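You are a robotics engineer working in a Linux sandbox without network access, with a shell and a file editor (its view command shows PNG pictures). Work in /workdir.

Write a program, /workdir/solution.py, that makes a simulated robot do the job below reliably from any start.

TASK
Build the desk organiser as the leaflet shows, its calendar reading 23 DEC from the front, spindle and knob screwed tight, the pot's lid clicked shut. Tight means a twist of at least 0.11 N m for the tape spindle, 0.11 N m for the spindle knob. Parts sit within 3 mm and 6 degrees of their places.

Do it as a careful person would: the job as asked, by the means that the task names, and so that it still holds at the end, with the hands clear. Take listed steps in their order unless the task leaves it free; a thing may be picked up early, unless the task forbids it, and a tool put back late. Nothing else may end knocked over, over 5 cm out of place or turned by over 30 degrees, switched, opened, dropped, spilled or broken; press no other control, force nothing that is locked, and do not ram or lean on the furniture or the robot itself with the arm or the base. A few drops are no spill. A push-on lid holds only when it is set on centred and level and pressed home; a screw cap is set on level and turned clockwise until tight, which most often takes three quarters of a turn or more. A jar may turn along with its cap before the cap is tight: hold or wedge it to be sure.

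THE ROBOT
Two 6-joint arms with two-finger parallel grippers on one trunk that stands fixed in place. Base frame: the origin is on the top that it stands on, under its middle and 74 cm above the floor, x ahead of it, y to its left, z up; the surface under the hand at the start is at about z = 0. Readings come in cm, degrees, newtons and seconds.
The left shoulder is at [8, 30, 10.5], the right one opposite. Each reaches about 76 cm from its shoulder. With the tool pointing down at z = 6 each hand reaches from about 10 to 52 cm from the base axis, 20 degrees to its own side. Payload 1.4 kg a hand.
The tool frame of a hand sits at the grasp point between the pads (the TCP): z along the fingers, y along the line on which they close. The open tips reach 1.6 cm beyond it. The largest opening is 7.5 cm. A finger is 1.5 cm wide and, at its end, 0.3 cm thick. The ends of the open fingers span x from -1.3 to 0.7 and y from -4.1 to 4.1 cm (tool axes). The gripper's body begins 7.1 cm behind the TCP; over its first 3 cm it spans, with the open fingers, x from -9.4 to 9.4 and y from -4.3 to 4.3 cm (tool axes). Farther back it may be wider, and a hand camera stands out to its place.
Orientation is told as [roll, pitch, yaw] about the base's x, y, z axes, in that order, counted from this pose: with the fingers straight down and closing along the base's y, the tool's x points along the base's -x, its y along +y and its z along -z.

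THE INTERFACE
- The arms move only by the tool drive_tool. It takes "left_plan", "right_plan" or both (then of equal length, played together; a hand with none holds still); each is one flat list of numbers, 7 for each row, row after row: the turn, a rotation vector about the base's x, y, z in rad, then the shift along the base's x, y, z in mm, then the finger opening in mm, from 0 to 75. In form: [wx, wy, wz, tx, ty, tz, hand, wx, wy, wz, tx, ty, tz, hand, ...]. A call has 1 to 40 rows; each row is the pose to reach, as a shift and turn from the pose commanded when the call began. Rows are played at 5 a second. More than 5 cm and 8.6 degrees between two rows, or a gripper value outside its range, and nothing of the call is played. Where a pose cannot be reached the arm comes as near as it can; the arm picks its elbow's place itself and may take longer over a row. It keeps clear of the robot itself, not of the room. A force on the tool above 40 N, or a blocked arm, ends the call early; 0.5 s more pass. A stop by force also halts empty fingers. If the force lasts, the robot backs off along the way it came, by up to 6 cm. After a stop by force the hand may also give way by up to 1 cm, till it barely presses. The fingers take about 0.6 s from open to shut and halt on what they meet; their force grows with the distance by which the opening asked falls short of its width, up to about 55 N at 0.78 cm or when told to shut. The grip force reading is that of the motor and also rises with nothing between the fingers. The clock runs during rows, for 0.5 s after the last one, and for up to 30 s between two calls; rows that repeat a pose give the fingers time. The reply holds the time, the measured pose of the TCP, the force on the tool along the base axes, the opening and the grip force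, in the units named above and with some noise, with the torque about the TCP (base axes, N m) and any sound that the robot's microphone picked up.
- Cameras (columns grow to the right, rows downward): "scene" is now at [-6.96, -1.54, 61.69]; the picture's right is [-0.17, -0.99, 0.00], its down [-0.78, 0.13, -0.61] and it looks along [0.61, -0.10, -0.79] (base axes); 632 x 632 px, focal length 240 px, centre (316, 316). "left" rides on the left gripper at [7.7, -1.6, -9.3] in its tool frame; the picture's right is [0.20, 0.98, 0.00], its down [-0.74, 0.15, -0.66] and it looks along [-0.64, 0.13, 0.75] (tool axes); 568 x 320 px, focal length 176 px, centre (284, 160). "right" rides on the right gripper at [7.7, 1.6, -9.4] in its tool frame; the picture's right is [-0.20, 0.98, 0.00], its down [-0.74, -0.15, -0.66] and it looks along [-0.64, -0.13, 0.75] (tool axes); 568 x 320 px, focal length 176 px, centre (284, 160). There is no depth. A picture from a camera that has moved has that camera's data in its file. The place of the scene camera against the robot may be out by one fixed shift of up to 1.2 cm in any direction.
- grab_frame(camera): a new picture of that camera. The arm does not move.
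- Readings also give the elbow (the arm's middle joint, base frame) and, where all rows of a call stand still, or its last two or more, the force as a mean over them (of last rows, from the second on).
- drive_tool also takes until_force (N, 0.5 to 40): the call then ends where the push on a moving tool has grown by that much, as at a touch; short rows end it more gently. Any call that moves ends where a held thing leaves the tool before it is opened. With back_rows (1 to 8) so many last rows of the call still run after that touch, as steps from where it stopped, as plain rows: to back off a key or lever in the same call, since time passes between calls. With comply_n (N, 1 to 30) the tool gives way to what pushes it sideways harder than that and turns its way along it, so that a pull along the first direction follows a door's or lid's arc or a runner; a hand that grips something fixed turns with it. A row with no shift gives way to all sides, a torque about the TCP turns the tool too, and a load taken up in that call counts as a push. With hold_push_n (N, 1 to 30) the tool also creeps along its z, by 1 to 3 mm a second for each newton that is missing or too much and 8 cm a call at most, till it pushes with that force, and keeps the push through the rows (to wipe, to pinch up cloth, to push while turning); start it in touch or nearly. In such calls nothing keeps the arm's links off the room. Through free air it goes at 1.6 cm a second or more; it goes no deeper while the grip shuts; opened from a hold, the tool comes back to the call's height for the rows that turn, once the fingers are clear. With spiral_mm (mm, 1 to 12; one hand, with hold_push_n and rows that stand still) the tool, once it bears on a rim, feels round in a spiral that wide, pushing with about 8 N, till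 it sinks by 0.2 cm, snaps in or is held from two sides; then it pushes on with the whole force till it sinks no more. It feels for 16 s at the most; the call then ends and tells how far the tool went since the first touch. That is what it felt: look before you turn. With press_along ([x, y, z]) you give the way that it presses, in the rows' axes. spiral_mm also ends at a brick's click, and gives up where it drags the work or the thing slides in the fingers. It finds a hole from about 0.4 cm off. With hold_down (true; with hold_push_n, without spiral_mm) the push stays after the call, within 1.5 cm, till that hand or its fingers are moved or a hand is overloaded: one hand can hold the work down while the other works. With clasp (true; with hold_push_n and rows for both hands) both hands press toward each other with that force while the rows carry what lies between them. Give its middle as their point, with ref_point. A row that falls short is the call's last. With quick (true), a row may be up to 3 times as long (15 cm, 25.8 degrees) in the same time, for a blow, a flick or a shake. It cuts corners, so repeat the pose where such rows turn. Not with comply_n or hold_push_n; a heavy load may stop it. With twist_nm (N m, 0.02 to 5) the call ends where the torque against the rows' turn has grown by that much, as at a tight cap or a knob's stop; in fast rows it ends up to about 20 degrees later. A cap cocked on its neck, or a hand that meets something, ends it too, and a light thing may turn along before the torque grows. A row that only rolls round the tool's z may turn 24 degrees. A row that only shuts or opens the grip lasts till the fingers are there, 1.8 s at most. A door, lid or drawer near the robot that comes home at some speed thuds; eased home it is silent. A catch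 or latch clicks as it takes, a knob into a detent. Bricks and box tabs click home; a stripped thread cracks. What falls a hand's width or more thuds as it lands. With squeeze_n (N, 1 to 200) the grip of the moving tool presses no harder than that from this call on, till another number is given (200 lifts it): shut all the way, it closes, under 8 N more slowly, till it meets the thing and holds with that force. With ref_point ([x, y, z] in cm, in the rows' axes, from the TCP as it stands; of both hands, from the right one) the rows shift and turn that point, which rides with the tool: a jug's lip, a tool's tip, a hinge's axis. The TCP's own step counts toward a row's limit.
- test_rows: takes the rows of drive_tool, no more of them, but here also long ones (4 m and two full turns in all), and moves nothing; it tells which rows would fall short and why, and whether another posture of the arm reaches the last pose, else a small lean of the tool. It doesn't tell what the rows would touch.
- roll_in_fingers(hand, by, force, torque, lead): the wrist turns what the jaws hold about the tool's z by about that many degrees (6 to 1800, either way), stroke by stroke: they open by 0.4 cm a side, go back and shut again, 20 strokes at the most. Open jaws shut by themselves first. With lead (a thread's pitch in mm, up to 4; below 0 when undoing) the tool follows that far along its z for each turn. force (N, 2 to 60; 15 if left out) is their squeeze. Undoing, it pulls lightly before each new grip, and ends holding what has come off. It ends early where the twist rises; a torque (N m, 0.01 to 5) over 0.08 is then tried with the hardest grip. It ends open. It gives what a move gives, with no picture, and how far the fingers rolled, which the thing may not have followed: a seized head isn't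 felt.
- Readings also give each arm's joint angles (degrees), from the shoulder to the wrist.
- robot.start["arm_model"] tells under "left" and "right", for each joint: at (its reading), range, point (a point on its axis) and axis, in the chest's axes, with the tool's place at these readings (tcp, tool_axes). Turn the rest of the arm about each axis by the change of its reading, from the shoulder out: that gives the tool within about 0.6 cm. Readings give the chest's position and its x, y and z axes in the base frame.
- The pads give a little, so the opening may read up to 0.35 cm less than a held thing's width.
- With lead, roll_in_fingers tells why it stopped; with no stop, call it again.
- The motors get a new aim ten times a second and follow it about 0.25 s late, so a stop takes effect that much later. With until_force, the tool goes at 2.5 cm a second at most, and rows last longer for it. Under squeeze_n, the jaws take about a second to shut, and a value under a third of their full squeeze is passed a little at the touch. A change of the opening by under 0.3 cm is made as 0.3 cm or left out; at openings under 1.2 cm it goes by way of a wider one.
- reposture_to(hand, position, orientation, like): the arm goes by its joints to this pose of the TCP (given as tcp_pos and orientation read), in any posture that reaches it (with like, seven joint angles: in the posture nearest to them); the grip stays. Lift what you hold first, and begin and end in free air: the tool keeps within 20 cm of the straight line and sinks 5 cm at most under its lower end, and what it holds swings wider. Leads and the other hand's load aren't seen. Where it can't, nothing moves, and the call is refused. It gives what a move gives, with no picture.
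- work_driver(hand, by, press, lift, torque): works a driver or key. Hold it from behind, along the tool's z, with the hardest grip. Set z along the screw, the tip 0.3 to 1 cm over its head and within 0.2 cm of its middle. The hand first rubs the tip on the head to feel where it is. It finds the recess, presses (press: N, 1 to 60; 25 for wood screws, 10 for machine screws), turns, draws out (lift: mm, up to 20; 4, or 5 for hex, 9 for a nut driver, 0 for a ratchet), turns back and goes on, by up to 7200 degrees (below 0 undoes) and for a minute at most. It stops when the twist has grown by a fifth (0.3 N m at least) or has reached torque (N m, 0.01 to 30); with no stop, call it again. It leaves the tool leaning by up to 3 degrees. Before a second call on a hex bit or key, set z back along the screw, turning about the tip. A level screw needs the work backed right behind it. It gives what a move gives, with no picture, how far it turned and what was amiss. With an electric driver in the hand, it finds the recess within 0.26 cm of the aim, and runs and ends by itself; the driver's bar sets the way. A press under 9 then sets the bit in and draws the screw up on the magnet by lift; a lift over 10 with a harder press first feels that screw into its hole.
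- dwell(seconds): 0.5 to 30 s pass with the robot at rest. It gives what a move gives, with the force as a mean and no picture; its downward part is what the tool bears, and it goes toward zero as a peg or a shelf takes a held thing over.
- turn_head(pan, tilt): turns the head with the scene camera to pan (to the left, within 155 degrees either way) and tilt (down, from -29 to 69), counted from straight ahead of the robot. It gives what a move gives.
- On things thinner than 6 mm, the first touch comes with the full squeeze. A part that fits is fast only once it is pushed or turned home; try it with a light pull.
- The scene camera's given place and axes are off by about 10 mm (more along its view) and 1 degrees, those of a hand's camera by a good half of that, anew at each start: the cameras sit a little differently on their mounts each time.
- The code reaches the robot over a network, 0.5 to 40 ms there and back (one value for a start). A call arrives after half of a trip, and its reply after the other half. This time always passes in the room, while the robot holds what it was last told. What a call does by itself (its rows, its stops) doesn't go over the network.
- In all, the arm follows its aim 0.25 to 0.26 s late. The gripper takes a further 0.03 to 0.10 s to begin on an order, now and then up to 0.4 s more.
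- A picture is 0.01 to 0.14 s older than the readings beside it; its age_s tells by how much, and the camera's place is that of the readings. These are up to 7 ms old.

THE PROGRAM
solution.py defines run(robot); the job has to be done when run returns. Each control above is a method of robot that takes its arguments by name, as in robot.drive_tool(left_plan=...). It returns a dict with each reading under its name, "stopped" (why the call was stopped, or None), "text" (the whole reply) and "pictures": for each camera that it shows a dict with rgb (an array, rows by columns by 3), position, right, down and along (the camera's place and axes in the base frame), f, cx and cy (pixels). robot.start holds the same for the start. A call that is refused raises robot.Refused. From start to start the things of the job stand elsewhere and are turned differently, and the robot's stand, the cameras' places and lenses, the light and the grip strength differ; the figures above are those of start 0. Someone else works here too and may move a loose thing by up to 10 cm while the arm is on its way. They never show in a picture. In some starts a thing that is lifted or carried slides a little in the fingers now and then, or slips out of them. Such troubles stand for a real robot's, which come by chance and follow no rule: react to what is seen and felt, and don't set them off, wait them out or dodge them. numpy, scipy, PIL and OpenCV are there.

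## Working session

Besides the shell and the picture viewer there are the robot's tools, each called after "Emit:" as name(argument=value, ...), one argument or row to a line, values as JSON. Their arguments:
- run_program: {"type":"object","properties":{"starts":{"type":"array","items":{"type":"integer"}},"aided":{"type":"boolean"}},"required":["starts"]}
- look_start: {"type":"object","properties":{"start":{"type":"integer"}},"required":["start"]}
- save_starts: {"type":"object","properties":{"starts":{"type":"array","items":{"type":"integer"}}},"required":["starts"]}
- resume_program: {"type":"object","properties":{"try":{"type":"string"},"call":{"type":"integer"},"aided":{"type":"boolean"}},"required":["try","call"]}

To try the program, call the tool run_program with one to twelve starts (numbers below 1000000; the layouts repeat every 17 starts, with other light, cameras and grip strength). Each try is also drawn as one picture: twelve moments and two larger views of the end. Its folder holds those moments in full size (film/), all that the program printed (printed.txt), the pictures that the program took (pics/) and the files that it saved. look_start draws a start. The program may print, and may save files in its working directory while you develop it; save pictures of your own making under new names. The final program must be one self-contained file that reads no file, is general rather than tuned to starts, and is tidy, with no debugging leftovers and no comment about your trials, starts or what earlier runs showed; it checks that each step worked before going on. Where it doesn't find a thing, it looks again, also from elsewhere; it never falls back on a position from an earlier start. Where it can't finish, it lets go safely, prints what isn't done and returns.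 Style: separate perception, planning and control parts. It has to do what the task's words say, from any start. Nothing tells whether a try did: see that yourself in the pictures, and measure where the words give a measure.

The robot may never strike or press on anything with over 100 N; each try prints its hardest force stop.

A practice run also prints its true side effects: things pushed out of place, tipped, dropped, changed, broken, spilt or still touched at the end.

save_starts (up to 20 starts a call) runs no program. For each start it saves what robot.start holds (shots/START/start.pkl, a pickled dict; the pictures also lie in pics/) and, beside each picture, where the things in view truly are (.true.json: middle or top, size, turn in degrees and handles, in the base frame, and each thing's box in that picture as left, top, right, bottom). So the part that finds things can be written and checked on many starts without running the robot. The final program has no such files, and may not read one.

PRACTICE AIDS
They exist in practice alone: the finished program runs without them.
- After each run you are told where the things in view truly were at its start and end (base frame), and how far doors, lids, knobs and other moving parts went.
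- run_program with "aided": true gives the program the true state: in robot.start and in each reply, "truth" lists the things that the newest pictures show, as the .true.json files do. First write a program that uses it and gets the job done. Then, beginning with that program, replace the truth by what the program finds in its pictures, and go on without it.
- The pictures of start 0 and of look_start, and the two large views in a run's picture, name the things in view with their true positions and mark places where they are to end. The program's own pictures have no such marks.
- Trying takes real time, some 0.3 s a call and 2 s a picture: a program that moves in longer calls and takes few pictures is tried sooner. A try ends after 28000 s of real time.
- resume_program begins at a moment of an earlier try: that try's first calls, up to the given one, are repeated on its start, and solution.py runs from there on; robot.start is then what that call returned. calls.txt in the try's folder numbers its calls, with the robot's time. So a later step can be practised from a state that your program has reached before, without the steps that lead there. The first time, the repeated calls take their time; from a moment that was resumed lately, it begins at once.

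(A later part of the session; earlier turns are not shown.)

```bash
cd /workdir; wc -l src/*.py; cat mk.sh; cat b.sh; cat exp/trace.py; cat dev/ed.py
```

```text
    11 src/00_head.py
   159 src/10_geometry.py
   109 src/20_shapes.py
    44 src/24_gripper.py
   187 src/25_kit.py
   255 src/30_vision.py
   178 src/35_belief.py
   440 src/40_world.py
   172 src/50_routes.py
   187 src/55_moves.py
   140 src/60_arm.py
   416 src/70_job.py
  2298 total
#!/bin/bash
# usage: mk.sh ['python lines appended']  -> development build of solution.py
cd /workdir; ./b.sh src/*.py exp/trace.py; printf '%s\n' "$1" >> solution.py; python3 -m py_compile solution.py
#!/bin/bash
# usage: b.sh files... -> solution.py
cd /workdir; : > solution.py; first=1
for f in "$@"; do [ $first = 1 ] || printf '\n\n' >> solution.py; first=0; cat $f >> solution.py; done
python3 -m py_compile solution.py


# ---- development only ----
import pickle, time, os
np.set_printoptions(precision=2, suppress=True, linewidth=200)
T0 = time.process_time(); NCALL = [0]; JOB = [None]; WALL = collections.Counter()
_init = Job.__init__
def init(self, robot):
    _init(self, robot); JOB[0] = self
    if ONLY: self.parts = [p for p in self.parts if any(o in p.name for o in ONLY)]
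class DevStop(BaseException): pass
RUBS = [0]
Job.__init__ = init
import sys, builtins
OUT = [open('log.txt', 'w'), sys.stdout]; SUMMARY = []
def print(*a, file=None, **k):
    builtins.print(*a, file=file or OUT[0], flush=True)
    if str(a[0]).startswith(('Stopped', 'Not done', 'The org')): SUMMARY.append(str(a[0])[:110])
def trace(*a):
    RUBS[0] += a[0] == 'rubbed'
    if a[0] == 'SETBACK':
        SUMMARY.append("%d %s" % (NCALL[0], str(a[1]).replace("the ", "")[:45]))
        if len(SUMMARY) > MAXSET: raise DevStop
    print(' ', *[round(float(x), 2) if isinstance(x, (float, np.floating)) else x for x in a])
def desc(T):
    z = T[:3, 2]; return '%s lean%.0f yaw%.0f' % (T[:3, 3].round(1), math.acos(min(1, -z[2])) / DEG, math.atan2(-T[0, 1], T[1, 1]) / DEG)
def trace_move(job, part, m):
    dest = m.spot if m.spot is not None else seat_pose(job.world, part) @ m.spin
    print('MOVE call %d cpu %d %s %s %s -> %s %s' % (NCALL[0], time.process_time() - T0, part.name, m.side, desc(part.pose @ m.grasp), desc(dest @ m.grasp), 'seat' if m.spot is None else 'spot'), flush=True)
    snapshot(JOB[0])
def snapshot(job, name='snap'):
    w = job.world; S = dict(cov=w.belief.covariance, busy=job.scout.busy, world={k: getattr(w, k) for k in ('mounts', 'whites', 'searched', 'looks')}, members=[], arms={s: (a.command, a.opening) for s, a in job.arms.items()})
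    for m in w.belief.members:
        d = {k: v for k, v in m.__dict__.items() if k not in ('belief', 'kind', 'shape', 'chain', 'parent')}
        if hasattr(m, 'parent'): d['parent'] = None if m.parent is None else w.belief.members.index(m.parent)
        S['members'].append(d)
    pickle.dump(S, open(name + '%04d.pkl' % NCALL[0], 'wb'))
def restore(job, path):
    S = pickle.load(open(path, 'rb')); w = job.world; w.belief.covariance = S['cov']; job.scout.busy = S['busy']; w.__dict__.update(S['world'])
    for m, d in zip(w.belief.members, S['members']):
        if 'known' in d: d['placed'] = d.pop('known')
        if 'joints' in d: d.setdefault('reading', d['joints'])
        m.__dict__.update(d)
        if d.get('parent') is not None: m.parent = w.belief.members[d['parent']]
    for s, a in job.arms.items(): a.command, a.opening = S['arms'][s]
def trace_view(w, v):
    k = 2; a = cv2.resize((255 * (v.rgb / 255.) ** .75).astype('u1'), None, fx=k, fy=k, interpolation=cv2.INTER_CUBIC); C = w.cameras[v.camera].pose
    for t in w.known():
        P = inverse(C) @ t.pose
        if not v.shows(apply(P, t.shape.edges[::8, :3])).any(): continue
        pr = EdgeProbe(v, t.shape, P, C[2, :3], w.blockers(v, t))
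        for x, y in v.project(apply(P, pr.local)): cv2.circle(a, (int((x + .5) * k * 4), int((y + .5) * k * 4)), 3, (0, 255, 0) if t.seen == w.looks else (255, 0, 0), -1, cv2.LINE_AA, 2)
    cv2.imwrite('o%04d.jpg' % NCALL[0], (a if v.camera == 'scene' else a[::-1, ::-1])[..., ::-1])
    odd = [t.name + ('' if t.known else ':missing') + ('' if t.sure or not t.known else '?') + ('' if t.legible else ':illegible') for t in w.things.values() if not t.fixture and not (t.sure and t.legible) or not t.known]
    print('  look', NCALL[0], v.camera, ', '.join(odd), flush=True)
class Spy:
    def __init__(s, robot): s.robot = robot; s.start = robot.start; s.Refused = robot.Refused; s.log = []; s.clock = 0
    def __getattr__(s, name):
        def call(**kw):
            t = time.time(); r = getattr(s.robot, name)(**kw); NCALL[0] += 1; WALL[name] += time.time() - t
            if name == 'grab_frame' and JOB[0]: snapshot(JOB[0], 'pre')
            cv2.imwrite('p%04d.png' % NCALL[0], list(r['pictures'].values())[0]['rgb'][..., ::-1]) if name == 'grab_frame' else None
            s.log.append((name, kw, {k: v for k, v in r.items() if k != 'pictures'}, {c: {k: v for k, v in p.items() if k != 'rgb'} for c, p in r.get('pictures', {}).items()}))
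            if name != 'grab_frame':
                s.clock = r['clock']
                if s.clock > CLOCK: raise DevStop
                keys = ('clock', 'left', 'right', 'chest', 'head pan', 'stops so far')
                extra = [l for l in r['text'].split('\n') if l.strip() and not l.startswith(keys)]
                side = kw.get('hand') or ('left' if 'left_plan' in kw else 'right')
                if extra or r['stopped'] or VERBOSE: print('   >', NCALL[0], name, {k: v for k, v in kw.items() if 'plan' not in k}, 't', r['clock'], 'F', r.get(side + '_wrist_force'), 'grip', r.get(side + '_opening'), r.get(side + '_gripper_force'), 'STOP' if r['stopped'] else '', extra, flush=True)
            return r
        return call
VERBOSE = False; RESUME = None; ONLY = None; CLOCK = 1700; MAXSET = 8; HOOK = None
real_run = run
def run(robot):
    spy = Spy(robot)
    try:
        if RESUME:
            NCALL[0] = int(RESUME[-8:-4]); print('FIRST', NCALL[0]); spy.start = pickle.load(open(os.path.dirname(RESUME) + '/start.pkl', 'rb'))
            Scout.begin = lambda self: restore(JOB[0], RESUME)
        pickle.dump(spy.start, open('start.pkl', 'wb'))
        if HOOK: job = Job(spy); job.scout.begin(); return HOOK(job)
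        real_run(spy)
    except DevStop: SUMMARY.append('DEVSTOP')
    finally:
        pickle.dump(spy.log, open('log.pkl', 'wb')); print('calls', NCALL[0], 'cpu', time.process_time() - T0, {k: round(v) for k, v in WALL.items()}, file=OUT[0])
        builtins.print('calls %d t %d rubs %d; ' % (NCALL[0], spy.clock, RUBS[0]) + '; '.join(SUMMARY)[-500:])
import os
os.chdir('/workdir/src')
def sub(f,a,b):
    f=[x for x in os.listdir('.') if x.startswith(f)][0]; s=open(f).read(); assert s.count(a)==1,(f,s.count(a),a); open(f,'w').write(s.replace(a,b))
def cut(f,a,b,new):
    f=[x for x in os.listdir('.') if x.startswith(f)][0]; s=open(f).read(); assert s.count(a)==1,(f,s.count(a),a); i=s.index(a); j=s.index(b,i+1) if b else len(s); open(f,'w').write(s[:i]+new+s[j:])
```

```bash
cd /workdir; cat src/00_head.py src/10_geometry.py src/24_gripper.py src/25_kit.py
```

```text
import collections
import functools
import itertools
import math

import cv2
import numpy as np
from scipy import ndimage
from scipy.sparse.csgraph import dijkstra
from scipy.spatial import ConvexHull
from scipy.spatial.transform import Rotation
# ---------------------------------------------------------------------------
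# Geometry (cm and radians; poses are 4 x 4 matrices)
# ---------------------------------------------------------------------------

DEG = math.pi / 180
X, Y, Z = np.eye(3)
TOOL_DOWN = np.diag([-1.0, 1.0, -1.0])


def unit(v):
    v = np.asarray(v, float)
    return v / np.maximum(np.linalg.norm(v, axis=-1, keepdims=True), 1e-12)


def norm(v):
    return float(np.linalg.norm(v))


def rot(vector):
    return cv2.Rodrigues(np.asarray(vector, float))[0]


def rotvec(matrix):
    return Rotation.from_matrix(matrix[:3, :3]).as_rotvec()


def rot_about(axis, angle):
    i, j = (axis + 1) % 3, (axis + 2) % 3
    r = np.zeros(np.shape(angle) + (3, 3))
    r[..., axis, axis] = 1
    r[..., i, i] = r[..., j, j] = np.cos(angle)
    r[..., j, i] = np.sin(angle)
    r[..., i, j] = -r[..., j, i]
    return r


rot_x, rot_y, rot_z = (functools.partial(rot_about, axis) for axis in range(3))


def rot_between(a, b):
    """The shortest turn that takes direction a to direction b."""
    axis = np.cross(unit(a), unit(b))
    return rot(unit(axis) * math.atan2(norm(axis), unit(a) @ unit(b)))


def pose(position=(0, 0, 0), rotation=np.eye(3)):
    t = np.zeros(np.broadcast_shapes(np.shape(position)[:-1], rotation.shape[:-2]) + (4, 4))
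    t[..., :3, :3], t[..., :3, 3], t[..., 3, 3] = rotation, position, 1
    return t


def inverse(t):
    return pose(-t[:3, :3].T @ t[:3, 3], t[:3, :3].T)


def apply(t, points):
    return np.asarray(points, float) @ t[:3, :3].T + t[:3, 3]


def apply_each(poses, points):
    return points @ poses[:, :3, :3].swapaxes(1, 2) + poses[:, None, :3, 3]


def shifted(t, shift):
    return pose(t[..., :3, 3] + shift, t[..., :3, :3])


def turned(t, rotation, about):
    """Pose t turned about a point."""
    return pose(about + rotation @ (t[:3, 3] - about), rotation @ t[:3, :3])


def nudged(t, step):
    """Pose t moved by a shift and a turn, both in its own axes."""
    return t @ pose(step[:3], rot(step[3:]))


def difference(a, b):
    """The step that nudges pose a into pose b."""
    d = inverse(a) @ b
    return np.r_[d[:3, 3], rotvec(d)]


def adjoint(t):
    """Carries a nudge of pose t over to the axes that t is given in."""
    r = t[:3, :3]
    return np.block([[r, np.cross(np.eye(3), t[:3, 3]) @ r], [0 * r, r]])


def between(a, b, share):
    return nudged(a, share * difference(a, b))


def yaw_of(t):
    return math.atan2(t[1, 0], t[0, 0])


def wrap(angle, period=2 * math.pi):
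    return (angle + period / 2) % period - period / 2


def angle_between(a, b):
    return math.acos(float(np.clip(unit(a) @ unit(b), -1, 1)))


def hand_pose(position, yaw=0.0, lean=0.0):
    """A tool pose; lean swings the fingers from straight down toward the heading."""
    return pose(position, rot_z(yaw) @ rot_y(-lean) @ TOOL_DOWN)


class Chain:
    """Kinematics of one arm: turret, shoulder, elbow, wrist pitch, wrist yaw and roll."""

    SHOULDER = np.array([2.0, 0.0, 10.49])
    UPPER, FORE, WRIST = 26.4, 25.22, 7.4
    TOOL = np.array([4.4, 0.0, 16.634])
    BEND = 13.77 * DEG
    LOW = np.array([-120, -60, 32, -87, -70, -117]) * DEG
    HIGH = np.array([120, 100, 160, 87.5, 70, 117]) * DEG

    def __init__(self, foot):
        self.foot = np.array([foot[0], foot[1], 0.0])

    def frames(self, joints):
        """Points on the six joint axes, the axes, and the tool pose."""
        q = np.moveaxis(joints, -1, 0)
        turret = rot_z(q[0])
        shoulder = self.foot + turret @ self.SHOULDER
        elbow = shoulder + turret @ rot_y(q[1]) @ Z * self.UPPER
        wrist = elbow + turret @ rot_y(q[1] + q[2] - self.BEND) @ Z * self.FORE
        pitched = turret @ rot_y(q[1] + q[2] + q[3])
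        centre = wrist + pitched @ Z * self.WRIST
        rotation = pitched @ rot_x(q[4]) @ rot_z(q[5])
        side = turret @ Y
        points = np.stack([self.foot + 0 * side, shoulder, elbow, wrist, centre, centre], -2)
        axes = np.stack([turret @ Z, side, side, side, pitched @ X, rotation @ Z], -2)
        return points, axes, pose(centre + rotation @ self.TOOL, rotation)

    def forward(self, joints):
        return self.frames(joints)[2]

    def solve(self, tool):
        """Joint angles for a tool pose; beyond its length the arm is stretched."""
        x, y, z = np.moveaxis(tool[..., :3, 3] - tool[..., :3, :3] @ self.TOOL - self.foot, -1, 0)
        turret = np.arctan2(y, x)
        r = rot_z(-turret) @ tool[..., :3, :3]
        pitch = np.arctan2(r[..., 0, 2], r[..., 2, 2]) % (2 * math.pi)
        out = np.hypot(x, y) - self.SHOULDER[0] - self.WRIST * np.sin(pitch)
        up = z - self.SHOULDER[2] - self.WRIST * np.cos(pitch)
        cosine = (out ** 2 + up ** 2 - self.UPPER ** 2 - self.FORE ** 2) / (2 * self.UPPER * self.FORE)
        bend = np.arccos(np.clip(cosine, -1, 1))
        shoulder = np.arctan2(out, up) - np.arctan2(self.FORE * np.sin(bend), self.UPPER + self.FORE * np.cos(bend))
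        elbow = bend + self.BEND
        return np.stack([turret, shoulder, elbow, pitch - shoulder - elbow,
                         -np.arcsin(np.clip(r[..., 1, 2], -1, 1)), np.arctan2(r[..., 1, 0], r[..., 1, 1])], -1)

    def margin(self, joints):
        """How far the nearest joint is from its end; below zero when out of reach."""
        return np.minimum(joints - self.LOW, self.HIGH - joints).min(-1)
# ---------------------------------------------------------------------------
# The gripper, in the tool's axes
# ---------------------------------------------------------------------------

WIDEST = 7.5
# Sections of a finger: z, the x of its belly, and its thickness. Its back lies at x = 0.7.
FINGER = np.array([(1.6, -0.55, 0.28), (0.8, -1.24, 0.42), (-0.5, -2.22, 0.65), (-1.2, -2.7, 0.8),
                   (-2.0, -3.24, 1.13), (-3.4, -4.5, 1.71), (-4.3, -5.9, 2.1), (-4.9, -7.3, 2.33),
                   (-5.3, -9.3, 2.45), (-7.1, -9.3, 2.45)])


def finger_solid(first, last, side):
    return Solid([(x, side * y, z) for z, belly, thickness in FINGER[first:last + 1]
                  for x in (belly, 0.7) for y in (0, thickness)])


FINGER_SOLIDS = [(side, finger_solid(*span, side)) for side in (1, -1) for span in ((0, 3), (3, 7), (7, 9))]
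RAIL = box((-9.4, -4.3, -9.3), (0.7, 4.3, -7.1))
MOTOR = prism(circle(3.0, (-4.4, 0), 12), -19.0, -9.3)
CAMERA_ARM = Solid([(x, side * y, z) for side in (1, -1) for x, y, z in
                    ((0.7, 2.5, -9.3), (0.7, 2.5, -13.5), (7.0, 3.2, -8.6), (9.6, 3.2, -8.2), (10.2, 3.2, -12.5))])
# The corners of the gripper's side view: fingertip, heel and camera.
GRIPPER_PROFILE = np.array([(0.7, 0, 1.6), (-0.55, 0, 1.6), (-9.3, 0, -5.3), (9.9, 0, -7.9)])


def finger_shape(opening):
    """The fingers' edges as the hand's own camera sees them."""
    rows = []
    for side in (1, -1):
        def at(x, y, z):
            return x, side * (y + opening / 2), z
        for a, b in ((at(0.7, 0.3, 1.45), at(0.7, 0.74, -1.0)), (at(0.7, 0.88, -1.4), at(0.7, 2.29, -4.8))):
            rows.append(edge_rows(a, b, X, side * Y, OUTLINE, UNSEEN, trim=0))
        belly = [at(-0.64, 0, 1.45), at(-1.24, 0, 0.8), at(-2.22, 0, -0.5), at(-3.24, 0, -2.0)]
        for a, b in zip(belly, belly[1:]):
            rows.append(edge_rows(a, b, -side * Y, unit((-1, 0, 0.7)), OUTLINE, UNSEEN, trim=0))
        rows.append(edge_rows(at(0.7, 0, 1.6), at(0.7, 0.16, 1.6), X, Z, OUTLINE, UNSEEN))
    return Shape("black", [], edges=np.vstack(rows))


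def gripper_solids(opening):
    """The gripper's solids, each with its pose in the tool's axes."""
    fingers = [(solid, pose(side * opening / 2 * Y)) for side, solid in FINGER_SOLIDS]
    return fingers + [(RAIL, np.eye(4)), (MOTOR, np.eye(4))]
# ---------------------------------------------------------------------------
# The kit. The base's x runs to the right and its y to the back; a part's origin is its middle.
# ---------------------------------------------------------------------------

BASE_BOTTOM, SLOT_FLOOR, WELL_FLOOR, BASE_TOP = 0.2, 0.75, 1.35, 2.0
STUD, STUD_LENGTH, THREAD_LENGTH, PITCH, SPINDLE_LENGTH = (12.6, -3.6), 1.0, 0.6, 0.1, 5.0
SLOTS = [(-10.5, y) for y in (4.8, 1.6, -1.6, -4.8)]
CUP_WELLS = [(x, 3.8) for x in (-1.5, 4.7, 10.9)]
CUBE_WELLS = [(-2.8, -1.8), (1.2, -1.8)]
BAR_WELL, POT_WELL, POT_HEIGHT = (-0.8, -5.4), (6.6, -3.6), 3.2
RACK_SLOTS = [(x, 6.5) for x in (-8.4, -2.8, 2.8, 8.4)]
RACK_SLOT_FLOOR = 0.4

UPRIGHT, LYING, OVERTURNED = np.eye(3), rot_x(90 * DEG), rot_x(180 * DEG)
QUARTER_TURNS = sorted(Rotation.create_group("O").as_matrix().round(), key=lambda turn: -np.trace(turn))
# The outward, rightward and upward directions of a block's faces.
FACES = {"front": (-Y, X, Z), "right": (X, Y, Z), "back": (Y, -X, Z), "left": (-X, -Y, Z),
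         "top": (Z, X, Y), "bottom": (-Z, X, -Y)}
PRINT_GRAIN = 0.1
ROUND = 36


def lettering(text, width, height, ink=1):
    """A print, as brightness over a square of 8 cm."""
    sheet = np.zeros((200, 500), np.uint8)
    cv2.putText(sheet, text, (30, 150), cv2.FONT_HERSHEY_SIMPLEX, 5, 255, 22)
    x, y, columns, rows = cv2.boundingRect(sheet)
    if text == "1":
        columns = 2 * columns - 20
        sheet[y + rows - 18:y + rows, x:x + columns] = 255
    half = round(width / PRINT_GRAIN / 2), round(height / PRINT_GRAIN / 2)
    letters = cv2.resize(sheet[y:y + rows, x:x + columns], (2 * half[0], 2 * half[1]), interpolation=cv2.INTER_AREA)
    return ink * ndimage.gaussian_filter(np.pad(letters / 255, [(40 - half[1],), (40 - half[0],)]), 1.0)


def mouth(radius):
    """How a vessel's open end looks: a bright rim round a shaded inside."""
    return ndimage.gaussian_filter(1.0 * (np.hypot(*(np.mgrid[:80, :80] - 39.5)) * PRINT_GRAIN > radius), 1.0)


# The pads close along an axis, round one of some points, which lies one of some depths beyond the TCP.
# lean limits the angle between the fingers and the part's own downward direction.
Grip = collections.namedtuple("Grip", "closing width points depths lean")
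GENTLE, FIRM = 25, 45
# A part enters its well by one corner: it leans toward one of some directions (the best first) and stops
# short of the wall there, by so many degrees and cm along x and y. The corner can then sink by the depth bite.
Tipping = collections.namedtuple("Tipping", "directions lean inset bite")
LEVEL = Tipping([(0, 0)], (0, 0), (0, 0), 0.65)


class Kind:
    """One piece of the kit: its shape, how it can lie and be held, and where it belongs on the base.

    rests are the attitudes in which it is put down, falls those in which it may also end up, turns
    those that leave its outline as it is, and prints what tells the turns apart. spins is the
    number of equal ways round its own z. It goes into its seat on the carrier by the length entry,
    and is fastened by "screw", by "click" or not at all; until then it stands higher by the length
    proud. key is the solid and colour to seek, period the turn after which it looks the same, and
    squeeze the force with which it is held. slots are its possible poses in the rack."""

    def __init__(self, name, shape, seat=None, grips=(), rests=(UPRIGHT,), falls=(), turns=(UPRIGHT,), prints=None,
                 spins=1, carrier="base", entry=None, fastening=None, key=None, period=180, squeeze=GENTLE, slots=(),
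                 tipping=LEVEL):
        self.name, self.shape, self.grips, self.carrier, self.fastening = name, shape, grips, carrier, fastening
        self.rests, self.falls, self.turns, self.prints, self.period = rests, falls, turns, prints or {}, period
        self.round, self.squeeze, self.slots, self.tipping = spins == ROUND, squeeze, slots, tipping
        self.proud = THREAD_LENGTH if fastening == "screw" else 0.0
        self.board = "tray" if self.round else "rack"
        self.spins = pose(rotation=rot_z(np.arange(spins) * 2 * math.pi / spins))
        self.key_corners, self.key_colour = key or (shape.corners, shape.colour)
        self.seat = None if seat is None else pose((*seat[0], seat[1] - shape.corners[:, 2].min()))
        self.entry = entry or (seat and BASE_TOP - seat[1])
        self.threaded = bool(seat) and seat[0] == STUD and not fastening


def base_kind():
    marks = [rim_edges(rectangle(9.12, 0.72, at), BASE_TOP, SHADE, SHADE) for at in SLOTS]
    wells = [circle(2.46, at, 48) for at in CUP_WELLS] + [rectangle(3.72, 3.72, at) for at in CUBE_WELLS]
    wells += [rectangle(7.72, 1.72, BAR_WELL), circle(2.26, POT_WELL, 48)]
    marks += [rim_edges(well, BASE_TOP, UNSEEN, SHADE) for well in wells]
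    stud = prism(circle(0.3, STUD, 8), BASE_TOP, BASE_TOP + STUD_LENGTH)
    return Kind("base", Shape("wood", [prism(rectangle(32, 14), BASE_BOTTOM, BASE_TOP)], marks, [stud]), period=360)


def board_kind(name, height, slots=(), extras=()):
    marks = [rim_edges(rectangle(0.72, 9.12, at), height, SHADE, SHADE) for at in slots]
    return Kind(name, Shape("wood", [prism(rectangle(23, 25), 0, height)], marks, extras, step=0.4))


def leaflet_kind():
    def card(low, high, margin):
        return [(s * math.sin(30 * DEG) + back, side * (21 - margin), s * math.cos(30 * DEG))
                for s in (low, high) for side in (1, -1) for back in (0, 0.1)]
    strut = Solid(card(0.2, 20, 1) + [(19, 20, 0), (19, -20, 0)])
    return Kind("leaflet", Shape("white", [Solid(card(0, 30, 0))], plain=[strut], step=0.5),
                key=(np.array(card(0.8, 29, 1.2)), "print"))


def vessel_kind(name, colour, radius, height, at):
    shape = Shape(colour, [prism(circle(radius), -height / 2, height / 2)],
                  [rim_edges(circle(radius - 0.25), height / 2, SHADE, SHADE)])
    heights = (height / 2 - 2.2, height / 2 - 1.0, 1.5 - height / 2) if height > 4 else (0.2,)
    grip = Grip(Y, 2 * radius, [z * Z for z in heights], (0.6, 1.0), 180)
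    return Kind(name, shape, (at, WELL_FLOOR), [grip], (UPRIGHT, LYING), turns=(UPRIGHT, OVERTURNED),
                prints={"top": mouth(radius - 0.25)}, spins=ROUND, tipping=Tipping(circle(1, sides=8), (8, 8), (0.3, 0.3), 0.33))


def roll_kind(colour, level):
    cores = [rim_edges(circle(1.5), up * 0.75, OUTLINE, OUTLINE, up) for up in (1, -1)]
    shape = Shape(colour, [prism(circle(2.3), -0.75, 0.75)], cores)
    grip = Grip(Y, 4.6, [0 * Z], (1.1, 1.35), 180)
    return Kind(f"{colour} roll", shape, (STUD, BASE_TOP + 1.5 * level), [grip], falls=(LYING,),
                spins=ROUND, entry=SPINDLE_LENGTH - 1.5 * level)


def divider_kind(colour, height, at):
    arc = np.linspace(0, math.pi / 2, 7)
    half = [(4.5, -height / 2)] + [(2.5 + 2 * math.cos(a), height / 2 - 2 + 2 * math.sin(a)) for a in arc]
    shape = Shape(colour, [Solid([(side * x, y, z) for x, z in half for side in (1, -1) for y in (0.3, -0.3)])])
    grip = Grip(Y, 0.6, [(height / 2 - 1.2) * Z], (0.2, 0.7), 40)
    slots = [pose((*slot, RACK_SLOT_FLOOR + height / 2), rot_z(-90 * DEG)) for slot in RACK_SLOTS]
    return Kind(f"{colour} divider", shape, (at, SLOT_FLOOR), [grip], (), (LYING,), spins=2, period=360,
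                squeeze=FIRM, slots=slots, tipping=Tipping([(1, 0), (-1, 0)], (6, 0), (0.7, 0), 0.65))


def block_kind(name, colour, size, seat, prints, depths, period, tipping):
    half = np.array(size) / 2
    turns = [turn for turn in QUARTER_TURNS if np.allclose(abs(turn @ half), half)]
    grips = [Grip(side * axis, width, [0 * Z], depths, 180)
             for axis, width in zip((X, Y, Z), size) for side in (1, -1) if width < WIDEST - 1]
    return Kind(name, Shape(colour, [box(-half, half)]), seat, grips, turns=turns, prints=prints, period=period,
                squeeze=FIRM, tipping=tipping)


def cube_kind(colour, digits, at):
    prints = {face: lettering(digit, 1.75, 2.55) for face, digit in zip(FACES, digits)}
    out = np.sign(at[0])
    tipping = Tipping([(out, 1), (out, -1), (-out, 1), (-out, -1), (out, 0), (0, 1), (0, -1)], (6.5, 6.5), (0.28, 0.28), 0.4)
    return block_kind(f"{colour} cube", colour, (3.6, 3.6, 3.6), (at, WELL_FLOOR + 0.1), prints, (0.8, 1.5, 2.0), 90, tipping)


def bar_kind():
    months = {"front": "DEC", "top": "NOV", "back": "OCT"}
    prints = {face: lettering(month, 3.3, 1.15, -1) for face, month in months.items()}
    tipping = Tipping([(1, -1), (-1, -1), (1, 0), (-1, 0)], (4, 9), (0.5, 0.2), 0.22)
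    return block_kind("month bar", "white", (7.6, 1.6, 1.6), (BAR_WELL, WELL_FLOOR), prints, (1.2, 1.7), 180, tipping)


def spindle_kind():
    top = SPINDLE_LENGTH / 2
    stud = prism(circle(0.3, sides=8), top, top + STUD_LENGTH)
    shape = Shape("wood", [turned_solid((1.3, -top), (1.3, top - 0.2), (1.1, top))], plain=[stud])
    return Kind("spindle", shape, (STUD, BASE_TOP), [Grip(Y, 2.6, [1.0 * Z], (0.3, 1.0), 180)], falls=(LYING,),
                spins=ROUND, entry=STUD_LENGTH, fastening="screw", key=(stud.corners, "metal"), period=360)


def knob_kind():
    shape = Shape("brown", [turned_solid((1.68, -0.75), (1.68, 0.55), (1.4, 0.75))])
    return Kind("knob", shape, (STUD, BASE_TOP + SPINDLE_LENGTH), [Grip(Y, 3.3, [0 * Z], (1.1, 1.35), 30)],
                spins=ROUND, entry=STUD_LENGTH, fastening="screw")


def lid_kind():
    disc = turned_solid((2.2, -0.75), (2.2, -0.47), (2.12, -0.33), (1.97, -0.25))
    handle = turned_solid((0.62, -0.25), (0.8, 1.05), (0.55, 1.25))
    shape = Shape("brown", [disc, handle], plain=[prism(circle(1.9, sides=16), -1.25, -0.75)])
    return Kind("lid", shape, (POT_WELL, WELL_FLOOR + POT_HEIGHT - 0.5), [Grip(Y, 1.6, [0.5 * Z], (1.1, 1.35), 30)],
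                spins=ROUND, carrier="pot", entry=0.5, fastening="click")


FIXTURES = [base_kind(), board_kind("tray", 0.8),
            board_kind("rack", 1.6, RACK_SLOTS, [box((-9.8, -9.2, 1.6), (-6.2, -3.8, 2.3))]), leaflet_kind()]
# The parts, in the order of the leaflet's steps.
PARTS = [
    spindle_kind(),
    roll_kind("pink", 0), roll_kind("green", 1), roll_kind("blue", 2),
    knob_kind(),
    divider_kind("teal", 9.5, SLOTS[0]), divider_kind("orange", 8.0, SLOTS[1]),
    divider_kind("yellow", 6.5, SLOTS[2]), divider_kind("white", 5.0, SLOTS[3]),
    cube_kind("teal", "286701", CUBE_WELLS[0]), cube_kind("orange", "352401", CUBE_WELLS[1]),
    bar_kind(),
    vessel_kind("pot", "white", 2.2, POT_HEIGHT, POT_WELL),
    lid_kind(),
    vessel_kind("teal cup", "teal", 2.4, 9.0, CUP_WELLS[0]),
    vessel_kind("orange cup", "orange", 2.4, 7.5, CUP_WELLS[1]),
    vessel_kind("yellow cup", "yellow", 2.4, 6.0, CUP_WELLS[2]),
]
```

```bash
cd /workdir; cat src/20_shapes.py src/30_vision.py
```

```text
# ---------------------------------------------------------------------------
# Shapes: convex solids, and the edges by which a camera can locate them
# ---------------------------------------------------------------------------

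UNSEEN, OUTLINE, SHADE = 0, 1, 2


def edge_rows(start, end, face_a, face_b, alone, both, step=0.25, trim=0.1):
    """Samples along one edge: point, tangent, the normals of its two faces, and how
    it looks when one of the faces is in view (alone) or both are."""
    start, end = np.asarray(start, float), np.asarray(end, float)
    length = norm(end - start)
    trim = trim if length > 1 else 0
    count = max(1, round((length - 2 * trim) / step))
    along = trim + (length - 2 * trim) * (np.arange(count) + 0.5) / count
    tangent = (end - start) / length
    rest = np.r_[tangent, face_a, face_b, alone, both, (length - 2 * trim) / count]
    return np.c_[start + along[:, None] * tangent, np.tile(rest, (count, 1))]


def rim_edges(polygon, z, alone, both, up=1, step=0.25):
    """The rim of a hole in a level face; the polygon runs anticlockwise."""
    corners = np.c_[polygon, np.full(len(polygon), z)]
    return np.vstack([edge_rows(a, b, up * Z, unit(np.cross(Z, b - a)), alone, both, step)
                      for a, b in zip(corners, np.roll(corners, -1, axis=0))])


def circle(radius, centre=(0, 0), sides=32):
    angles = 2 * math.pi * np.arange(sides) / sides
    return np.c_[np.cos(angles), np.sin(angles)] * radius + centre


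def rectangle(length, width, centre=(0, 0)):
    return np.array([[-1, -1], [1, -1], [1, 1], [-1, 1]]) * [length / 2, width / 2] + centre


class Solid:
    """The convex hull of some corners."""

    def __init__(self, corners):
        self.hull = ConvexHull(np.asarray(corners, float))
        self.corners = self.hull.points[self.hull.vertices]
        _, first = np.unique(self.hull.equations.round(4) + 0.0, axis=0, return_index=True)
        self.planes = self.hull.equations[first]
        self.centre = (self.corners.min(0) + self.corners.max(0)) / 2
        self.radius = np.linalg.norm(self.corners - self.centre, axis=1).max()

    def edges(self, step=0.25):
        hull, rows = self.hull, []
        for face, neighbours in enumerate(hull.neighbors):
            for corner, other in enumerate(neighbours):
                a, b = hull.equations[face, :3], hull.equations[other, :3]
                if other > face and a @ b < 0.9999:
                    ends = hull.points[np.delete(hull.simplices[face], corner)]
                    rows.append(edge_rows(*ends, a, b, OUTLINE, SHADE if a @ b < 0.75 else UNSEEN, step))
        return np.vstack(rows)

    def surface(self, step):
        """Points spread over the faces."""
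        rows = [self.corners]
        for plane in self.planes:
            face = self.corners[abs(self.corners @ plane[:3] + plane[3]) < 1e-3]
            count = math.ceil(np.linalg.norm(face - face[0], axis=1).max() / step * 2)
            u, v = (np.array(np.triu_indices(count + 1)) / count)[..., None]
            points = np.vstack([face[0] + u * (a - face[0]) + (1 - v) * (b - face[0])
                                for a, b in itertools.combinations(face[1:], 2)])
            rows.append(points[np.unique((points / step).round(), axis=0, return_index=True)[1]])
        points = np.vstack(rows)
        return points[np.unique((points / min(step / 2.5, 0.25 + step / 8)).round(), axis=0, return_index=True)[1]]

    def distance(self, points):
        """Below zero inside; outside it is never more than the true distance."""
        return (points @ self.planes[:, :3].T + self.planes[:, 3]).max(-1)

    def hides(self, eye, points, margin):
        """Which sight lines from the eye to the points pass through the grown solid."""
        outside = self.planes[:, :3] @ eye + self.planes[:, 3] - margin
        rate = (points - eye) @ self.planes[:, :3].T
        crossing = -outside / np.where(abs(rate) < 1e-9, 1e-9, rate)
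        enter = np.where(rate < 0, crossing, 0).max(1)
        return enter < np.where(rate >= 0, crossing, 1).min(1)


def prism(polygon, low, high):
    return Solid([(x, y, z) for x, y in polygon for z in (low, high)])


def turned_solid(*profile):
    """A round solid from pairs of radius and height."""
    return Solid([(x, y, z) for radius, z in profile for x, y in circle(radius)])


def box(low, high):
    return Solid(list(itertools.product(*zip(low, high))))


class Shape:
    """A rigid thing of one colour: its solids and its edges."""

    def __init__(self, colour, solids, marks=(), plain=(), step=0.25, edges=None):
        self.colour = colour
        self.solids = list(solids) + list(plain)
        self.edges = np.vstack([s.edges(step) for s in solids] + list(marks)) if edges is None else edges
        self.corners = np.vstack([s.corners for s in self.solids] or [self.edges[:, :3]])
        self.size = np.ptp(self.corners, axis=0)
        self.radius = np.linalg.norm(self.corners, axis=1).max()

    def distance(self, points):
        return np.min([s.distance(points) for s in self.solids], axis=0)
# ---------------------------------------------------------------------------
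# Perception: pictures, and fitting a shape to the edges in a picture
# ---------------------------------------------------------------------------

# Hue and its tolerance, then the ranges of saturation and of brightness (the table is 1).
COLOURS = {
    "teal": (180, 17, 0.33, 1.1, 0.05, 1.4),
    "orange": (23, 10, 0.6, 1.1, 0.2, 1.8),
    "yellow": (47, 10, 0.55, 1.1, 0.15, 1.6),
    "pink": (333, 17, 0.25, 0.8, 0.2, 1.7),
    "green": (144, 16, 0.33, 1.1, 0.12, 1.2),
    "blue": (234, 15, 0.35, 1.1, 0.12, 1.3),
    "white": (0, 180, -0.1, 0.17, 0.3, 2.0),
    "brown": (10, 16, 0.1, 0.66, 0.08, 0.66),
    "wood": (32, 7, 0.22, 0.64, 0.2, 1.6),
    "metal": (0, 180, -0.1, 0.24, 0.1, 2.0),
    "black": (0, 180, -0.1, 0.4, -0.1, 0.36),
}


def ramp(value, width):
    return np.clip(0.5 + value / width, 0, 1)


class View:
    """One picture, balanced so that the table is white. The methods take points in the camera's axes."""

    def __init__(self, camera, picture, white=None):
        self.camera = camera
        self.rgb = picture["rgb"]
        self.focal = picture["f"]
        self.centre = np.array([picture["cx"], picture["cy"]]) - 0.5
        self.white = self.find_white(white)
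        self.balanced = (self.rgb / self.white).astype(np.float32)
        self.linear = self.balanced ** 1.5
        self.hsv = cv2.cvtColor(cv2.GaussianBlur(self.balanced, (0, 0), 0.7), cv2.COLOR_RGB2HSV)
        self.matches = {}

    def find_white(self, earlier):
        pixels = self.rgb[::4, ::4].reshape(-1, 3).astype(float) + 1
        tinted = pixels if earlier is None else pixels / unit(earlier)
        pale = pixels[tinted.min(1) > (0.78 if earlier is None else 0.86) * tinted.max(1)]
        if len(pale) < 200:
            return np.full(3, 190.0) if earlier is None else earlier
        white = np.median(pale[pale.sum(1) >= np.percentile(pale.sum(1), 75)], axis=0)
        return white if earlier is None else unit(unit(white) + 2 * unit(earlier)) * norm(white)

    def match(self, colour):
        """How well each pixel fits a colour, from 0 to 1."""
        if colour == "print" and colour not in self.matches:
            grey = self.balanced.mean(2)
            busy = cv2.GaussianBlur(abs(grey - cv2.medianBlur(grey, 5)) / (grey + 0.3), (0, 0), 2)
            self.matches[colour] = ramp(busy - 0.012, 0.012)
        if colour not in self.matches:
            hue, spread, pale, rich, dark, bright = COLOURS[colour]
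            h, s, v = cv2.split(self.hsv)
            fit = ramp(spread + 3 * (spread == 180) - abs(wrap(h - hue, 360)), 6)
            fit *= ramp(s - pale, 0.1) * ramp(rich - s, 0.1) * ramp(v - dark, 0.06) * ramp(bright - v, 0.15)
            self.matches[colour] = fit.astype(np.float32)
        return self.matches[colour]

    def project(self, points):
        return points[..., :2] / np.maximum(points[..., 2:], 0.5) * self.focal + self.centre

    def shows(self, points, border=3):
        pixel, (rows, columns) = self.project(points), self.rgb.shape[:2]
        return ((points[..., 2] > 1.5) & (pixel.min(-1) > border)
                & (pixel[..., 0] < columns - 1 - border) & (pixel[..., 1] < rows - 1 - border))

    def hull(self, points):
        """The outline of some points, in sixteenths of a pixel."""
        return cv2.convexHull(np.rint(16 * self.project(points)).astype(np.int32))

    def fill(self, colour, corners, covered):
        """How well a colour fills the outline of some corners and is absent round it."""
        hull = self.hull(corners)
        x, y, columns, rows = np.array(cv2.boundingRect(hull)) // 16
        ring = max(2, min(columns, rows) // 6)
        low = np.maximum((x - ring, y - ring), 0)
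        window = np.s_[low[1]:max(y + rows + ring + 2, 0), low[0]:max(x + columns + ring + 2, 0)]
        free, match = ~covered[window], self.match(colour)[window]
        if not free.any():
            return 0.0
        marks = np.zeros(free.shape, np.uint8)
        cv2.polylines(marks, [hull - 16 * low], True, 1, 2 * int(ring), shift=4)
        cv2.fillConvexPoly(marks, hull - 16 * low, 2, shift=4)
        inside, around = match[free & (marks == 2)], match[free & (marks == 1)]
        area = cv2.contourArea(hull) / 256 + 1
        return (inside.sum() / (0.6 * len(inside) + 0.4 * area)
                - 0.8 * around.sum() / (len(around) + 1) * min(1, len(inside) / area))

    @staticmethod
    def sample(image, pixels):
        return cv2.remap(image, pixels.astype(np.float32), None, cv2.INTER_LINEAR, borderMode=cv2.BORDER_REPLICATE)


def hidden(points, blockers):
    """Which points (camera axes) lie behind the blockers: (solid, its pose, margin)."""
    mask = np.zeros(len(points), bool)
    rays = unit(points)
    for solid, place, margin in blockers:
        centre = apply(place, solid.centre)
        near = ~mask & (norm(centre) ** 2 - (rays @ centre) ** 2 < (solid.radius + margin + 0.3) ** 2)
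        if near.any():
            back = inverse(place)
            mask[near] = solid.hides(back[:3, 3], apply(back, points[near]), margin)
    return mask


class EdgeProbe:
    """The edges of a shape that a camera should see, and the picture's evidence across each."""

    STEP = 0.5
    BLOOM = 0.2

    def __init__(self, view, shape, place, up, blockers):
        rows = shape.edges
        points = apply(place, rows[:, :3])
        tangent, face_a, face_b = (rows[:, i:i + 3] @ place[:3, :3].T for i in (3, 6, 9))
        rays = unit(points)
        facing_a, facing_b = -(rays * face_a).sum(1), -(rays * face_b).sum(1)
        both = np.minimum(facing_a, facing_b) > 0
        kind = np.where(both, rows[:, 13], rows[:, 12])
        keep = (np.maximum(facing_a, facing_b) > 0) & (kind != UNSEEN)
        keep &= ~both | (np.minimum(facing_a, facing_b) > 0.12)
        facing = max(rows[keep, 14].sum(), 1e-6)
        keep &= view.shows(points)
        keep[keep] = ~hidden(points[keep], blockers + [(s, place, -0.03) for s in shape.solids])
        self.share = rows[keep, 14].sum() / facing

        rise = (face_a - face_b) @ up
        outward = np.where(both[:, None], (face_b - face_a) * np.where(rise < 0, -1, 1)[:, None], face_a + face_b)
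        plane = np.cross(tangent, rays)
        plane *= np.sign((plane * outward).sum(1))[:, None]
        spacing = rows[:, 14] * np.linalg.norm(plane, axis=1) * view.focal / np.maximum(points[:, 2], 1)
        keep &= np.diff(np.floor(np.cumsum(np.minimum(spacing, 1) * keep)), prepend=0) > 0

        self.view, self.shape = view, shape
        self.local = rows[keep, :3]
        self.normal = unit(plane[keep, :2])
        self.outline = kind[keep] == OUTLINE
        self.either_way = (both & (abs(rise) < 0.5))[keep]
        self.length = np.clip(spacing[keep], 1, 3)
        across = ((view.project(points[keep]) - view.project(place[:3, 3])) * self.normal).sum(1)
        self.line = np.unique(np.rint(np.arctan2(*self.normal.T) / (20 * DEG)) + 20 * np.rint(across / 5), return_inverse=True)[1]

    def slopes(self, place):
        """How each edge moves across itself, in pixels, as the shape is nudged."""
        points = apply(place, self.local)
        depth = points[:, 2:]
        pull = np.c_[self.normal / depth, -(self.normal * points[:, :2]).sum(1, keepdims=True) / depth ** 2]
        pull = pull @ place[:3, :3] * self.view.focal
        return np.c_[pull, np.cross(self.local, pull)]

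    def read(self, place, reach):
        """Offsets across the edges, and for each the edge strength, its likeness and its sign."""
        view = self.view
        offsets = np.arange(-reach - 2, reach + 2.01, self.STEP)
        line = view.project(apply(place, self.local))[:, None] + offsets[:, None] * self.normal[:, None]
        along = (self.normal[:, ::-1] * [1, -1])[:, None]
        colour = sum(view.sample(view.linear, line + k * along) for k in (-1, 0, 1)) / 3
        match = view.sample(view.match(self.shape.colour), line)
        change = colour[:, 5:-3] - colour[:, 3:-5]
        level = (colour[:, 6:-2] + colour[:, 2:-6]).mean(2) + 0.12
        darkening = -change.mean(2)
        shade = np.where(self.either_way[:, None], abs(darkening), np.maximum(darkening, -0.5 * darkening))
        strength = np.where(self.outline[:, None], np.sqrt((change ** 2).mean(2)), shade)
        inside, outside = match[:, :-8], match[:, 8:]
        likeness = np.where(self.outline[:, None], (0.2 + 0.8 * inside) * (1 - 0.4 * outside),
                            0.2 + 0.8 * np.maximum(inside, outside))
        return offsets[4:-4], strength, np.tanh(strength / level / 0.06) * likeness, np.tanh(4 * darkening / level)

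    def nearest(self, place, spread):
        """The best edge near each sample: its offset and how convincing it is."""
        offsets, strength, likeness, darkening = self.read(place, math.ceil(2 * spread + 1))
        left, middle, right = strength[:, :-2], strength[:, 1:-1], strength[:, 2:]
        merit = ((middle > left) & (middle >= right)) * likeness[:, 1:-1]
        rank = merit * np.sqrt(middle) * np.exp(-0.5 * (offsets[1:-1] / spread) ** 2)
        at = np.arange(len(merit)), rank.argmax(1)
        curve = np.minimum(left[at] - 2 * middle[at] + right[at], -1e-9)
        fine = np.clip(0.5 * (left[at] - right[at]) / curve, -0.5, 0.5) * self.STEP
        return offsets[1:-1][at[1]] + fine - self.BLOOM * darkening[:, 1:-1][at], merit[at]

    def best_step(self, place, covariance, random):
        """A coarse search among the nudges that the covariance allows."""
        slopes = self.slopes(place)
        spread = np.sqrt(((slopes @ covariance) * slopes).sum(1))
        offsets, _, likeness, _ = self.read(place, int(np.clip(3 * np.median(spread), 4, 40)))
        few = np.unique(np.linspace(0, len(slopes) - 1, 250).astype(int))
        slopes, likeness = slopes[few], np.pad(likeness[few], ((0, 0), (1, 1)))
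        weights = np.linalg.inv(covariance + 1e-12 * np.eye(6))
        mean, scatter = np.zeros(6), covariance * 1.5
        for count in (2500, 800, 500, 400, 300, 300):
            blur = max(0.25 * math.sqrt(np.median(((slopes @ scatter) * slopes).sum(1))), 0.5) / self.STEP
            field = ndimage.gaussian_filter1d(likeness, blur, axis=1, mode="constant")
            field[:, [0, -1]] = 0
            steps = mean + random.standard_normal((count, 6)) @ np.linalg.cholesky(scatter + 1e-12 * np.eye(6)).T
            columns = np.rint((steps @ slopes.T - offsets[0]) / self.STEP).astype(int) + 1
            score = field[np.arange(len(few)), np.clip(columns, 0, field.shape[1] - 1)] @ self.length[few]
            score *= np.exp(-0.004 * ((steps @ weights) * steps).sum(1))
            best = steps[np.argsort(-score)[:30]]
            mean, scatter = best.mean(0), 1.2 * np.cov(best.T) + 0.08 * scatter
        return mean


class Fit:
    """A shape fitted to one picture, starting from an expected pose and its covariance."""

    # The error, in pixels, that all the samples along one line have in common.
    LINE_ERROR = 0.25

    def __init__(self, view, shape, expected, covariance, up, blockers):
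        self.place, self.step = expected, np.zeros(6)
        self.information, self.wish = np.zeros((6, 6)), np.zeros(6)
        self.quality = self.length = self.share = self.surprise = 0.0
        random = np.random.default_rng(0)
        for share in (1, 0.1, 0.01):
            probe = EdgeProbe(view, shape, self.place, up, blockers)
            if probe.length.sum() < 15:
                return
            slopes = probe.slopes(self.place)
            if np.median(((slopes @ covariance) * slopes).sum(1)) * share < 1:
                break
            self.step = self.step + probe.best_step(self.place, covariance * share, random)
            self.place = nudged(expected, self.step)
        for spread in (2.5, 1.5, 1.0, 1.0):
            if spread > 1:
                probe = EdgeProbe(view, shape, self.place, up, blockers)
            if probe.length.sum() < 15:
                return
            self.refine(probe, spread, expected, covariance)
        self.probe = probe

    def refine(self, probe, spread, expected, covariance):
        offset, merit = probe.nearest(self.place, spread)
        slopes = probe.slopes(self.place)
        offset = offset + slopes @ self.step
        slopes = np.c_[slopes, probe.outline]
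        swell = 0.0
        for _ in range(3):
            self.misses = offset - slopes @ np.r_[self.step, swell]
            weight = merit * probe.length / (1 + (self.misses / (0.5 * spread)) ** 2) ** 2
            weight /= 1 + self.LINE_ERROR ** 2 * np.bincount(probe.line, weight)[probe.line]
            normal, right = slopes.T @ (slopes * weight[:, None]), slopes.T @ (weight * offset)
            stiffness = normal[6, 6] + 1 / 0.15 ** 2
            self.information = normal[:6, :6] - np.outer(normal[6, :6], normal[6, :6]) / stiffness
            self.wish = right[:6] - normal[6, :6] * right[6] / stiffness
            pull = np.linalg.solve(np.eye(6) + self.information @ covariance, self.wish)
            self.step = covariance @ pull
            self.surprise = float(self.step @ pull)
            swell = (right[6] - normal[6, :6] @ self.step) / stiffness
        self.place = nudged(expected, self.step)
        self.agrees = (abs(self.misses) < 0.8) & (merit > 0.12)
        self.length, self.share = float(probe.length.sum()), probe.share
        self.quality = float(probe.length @ self.agrees) / self.length
```

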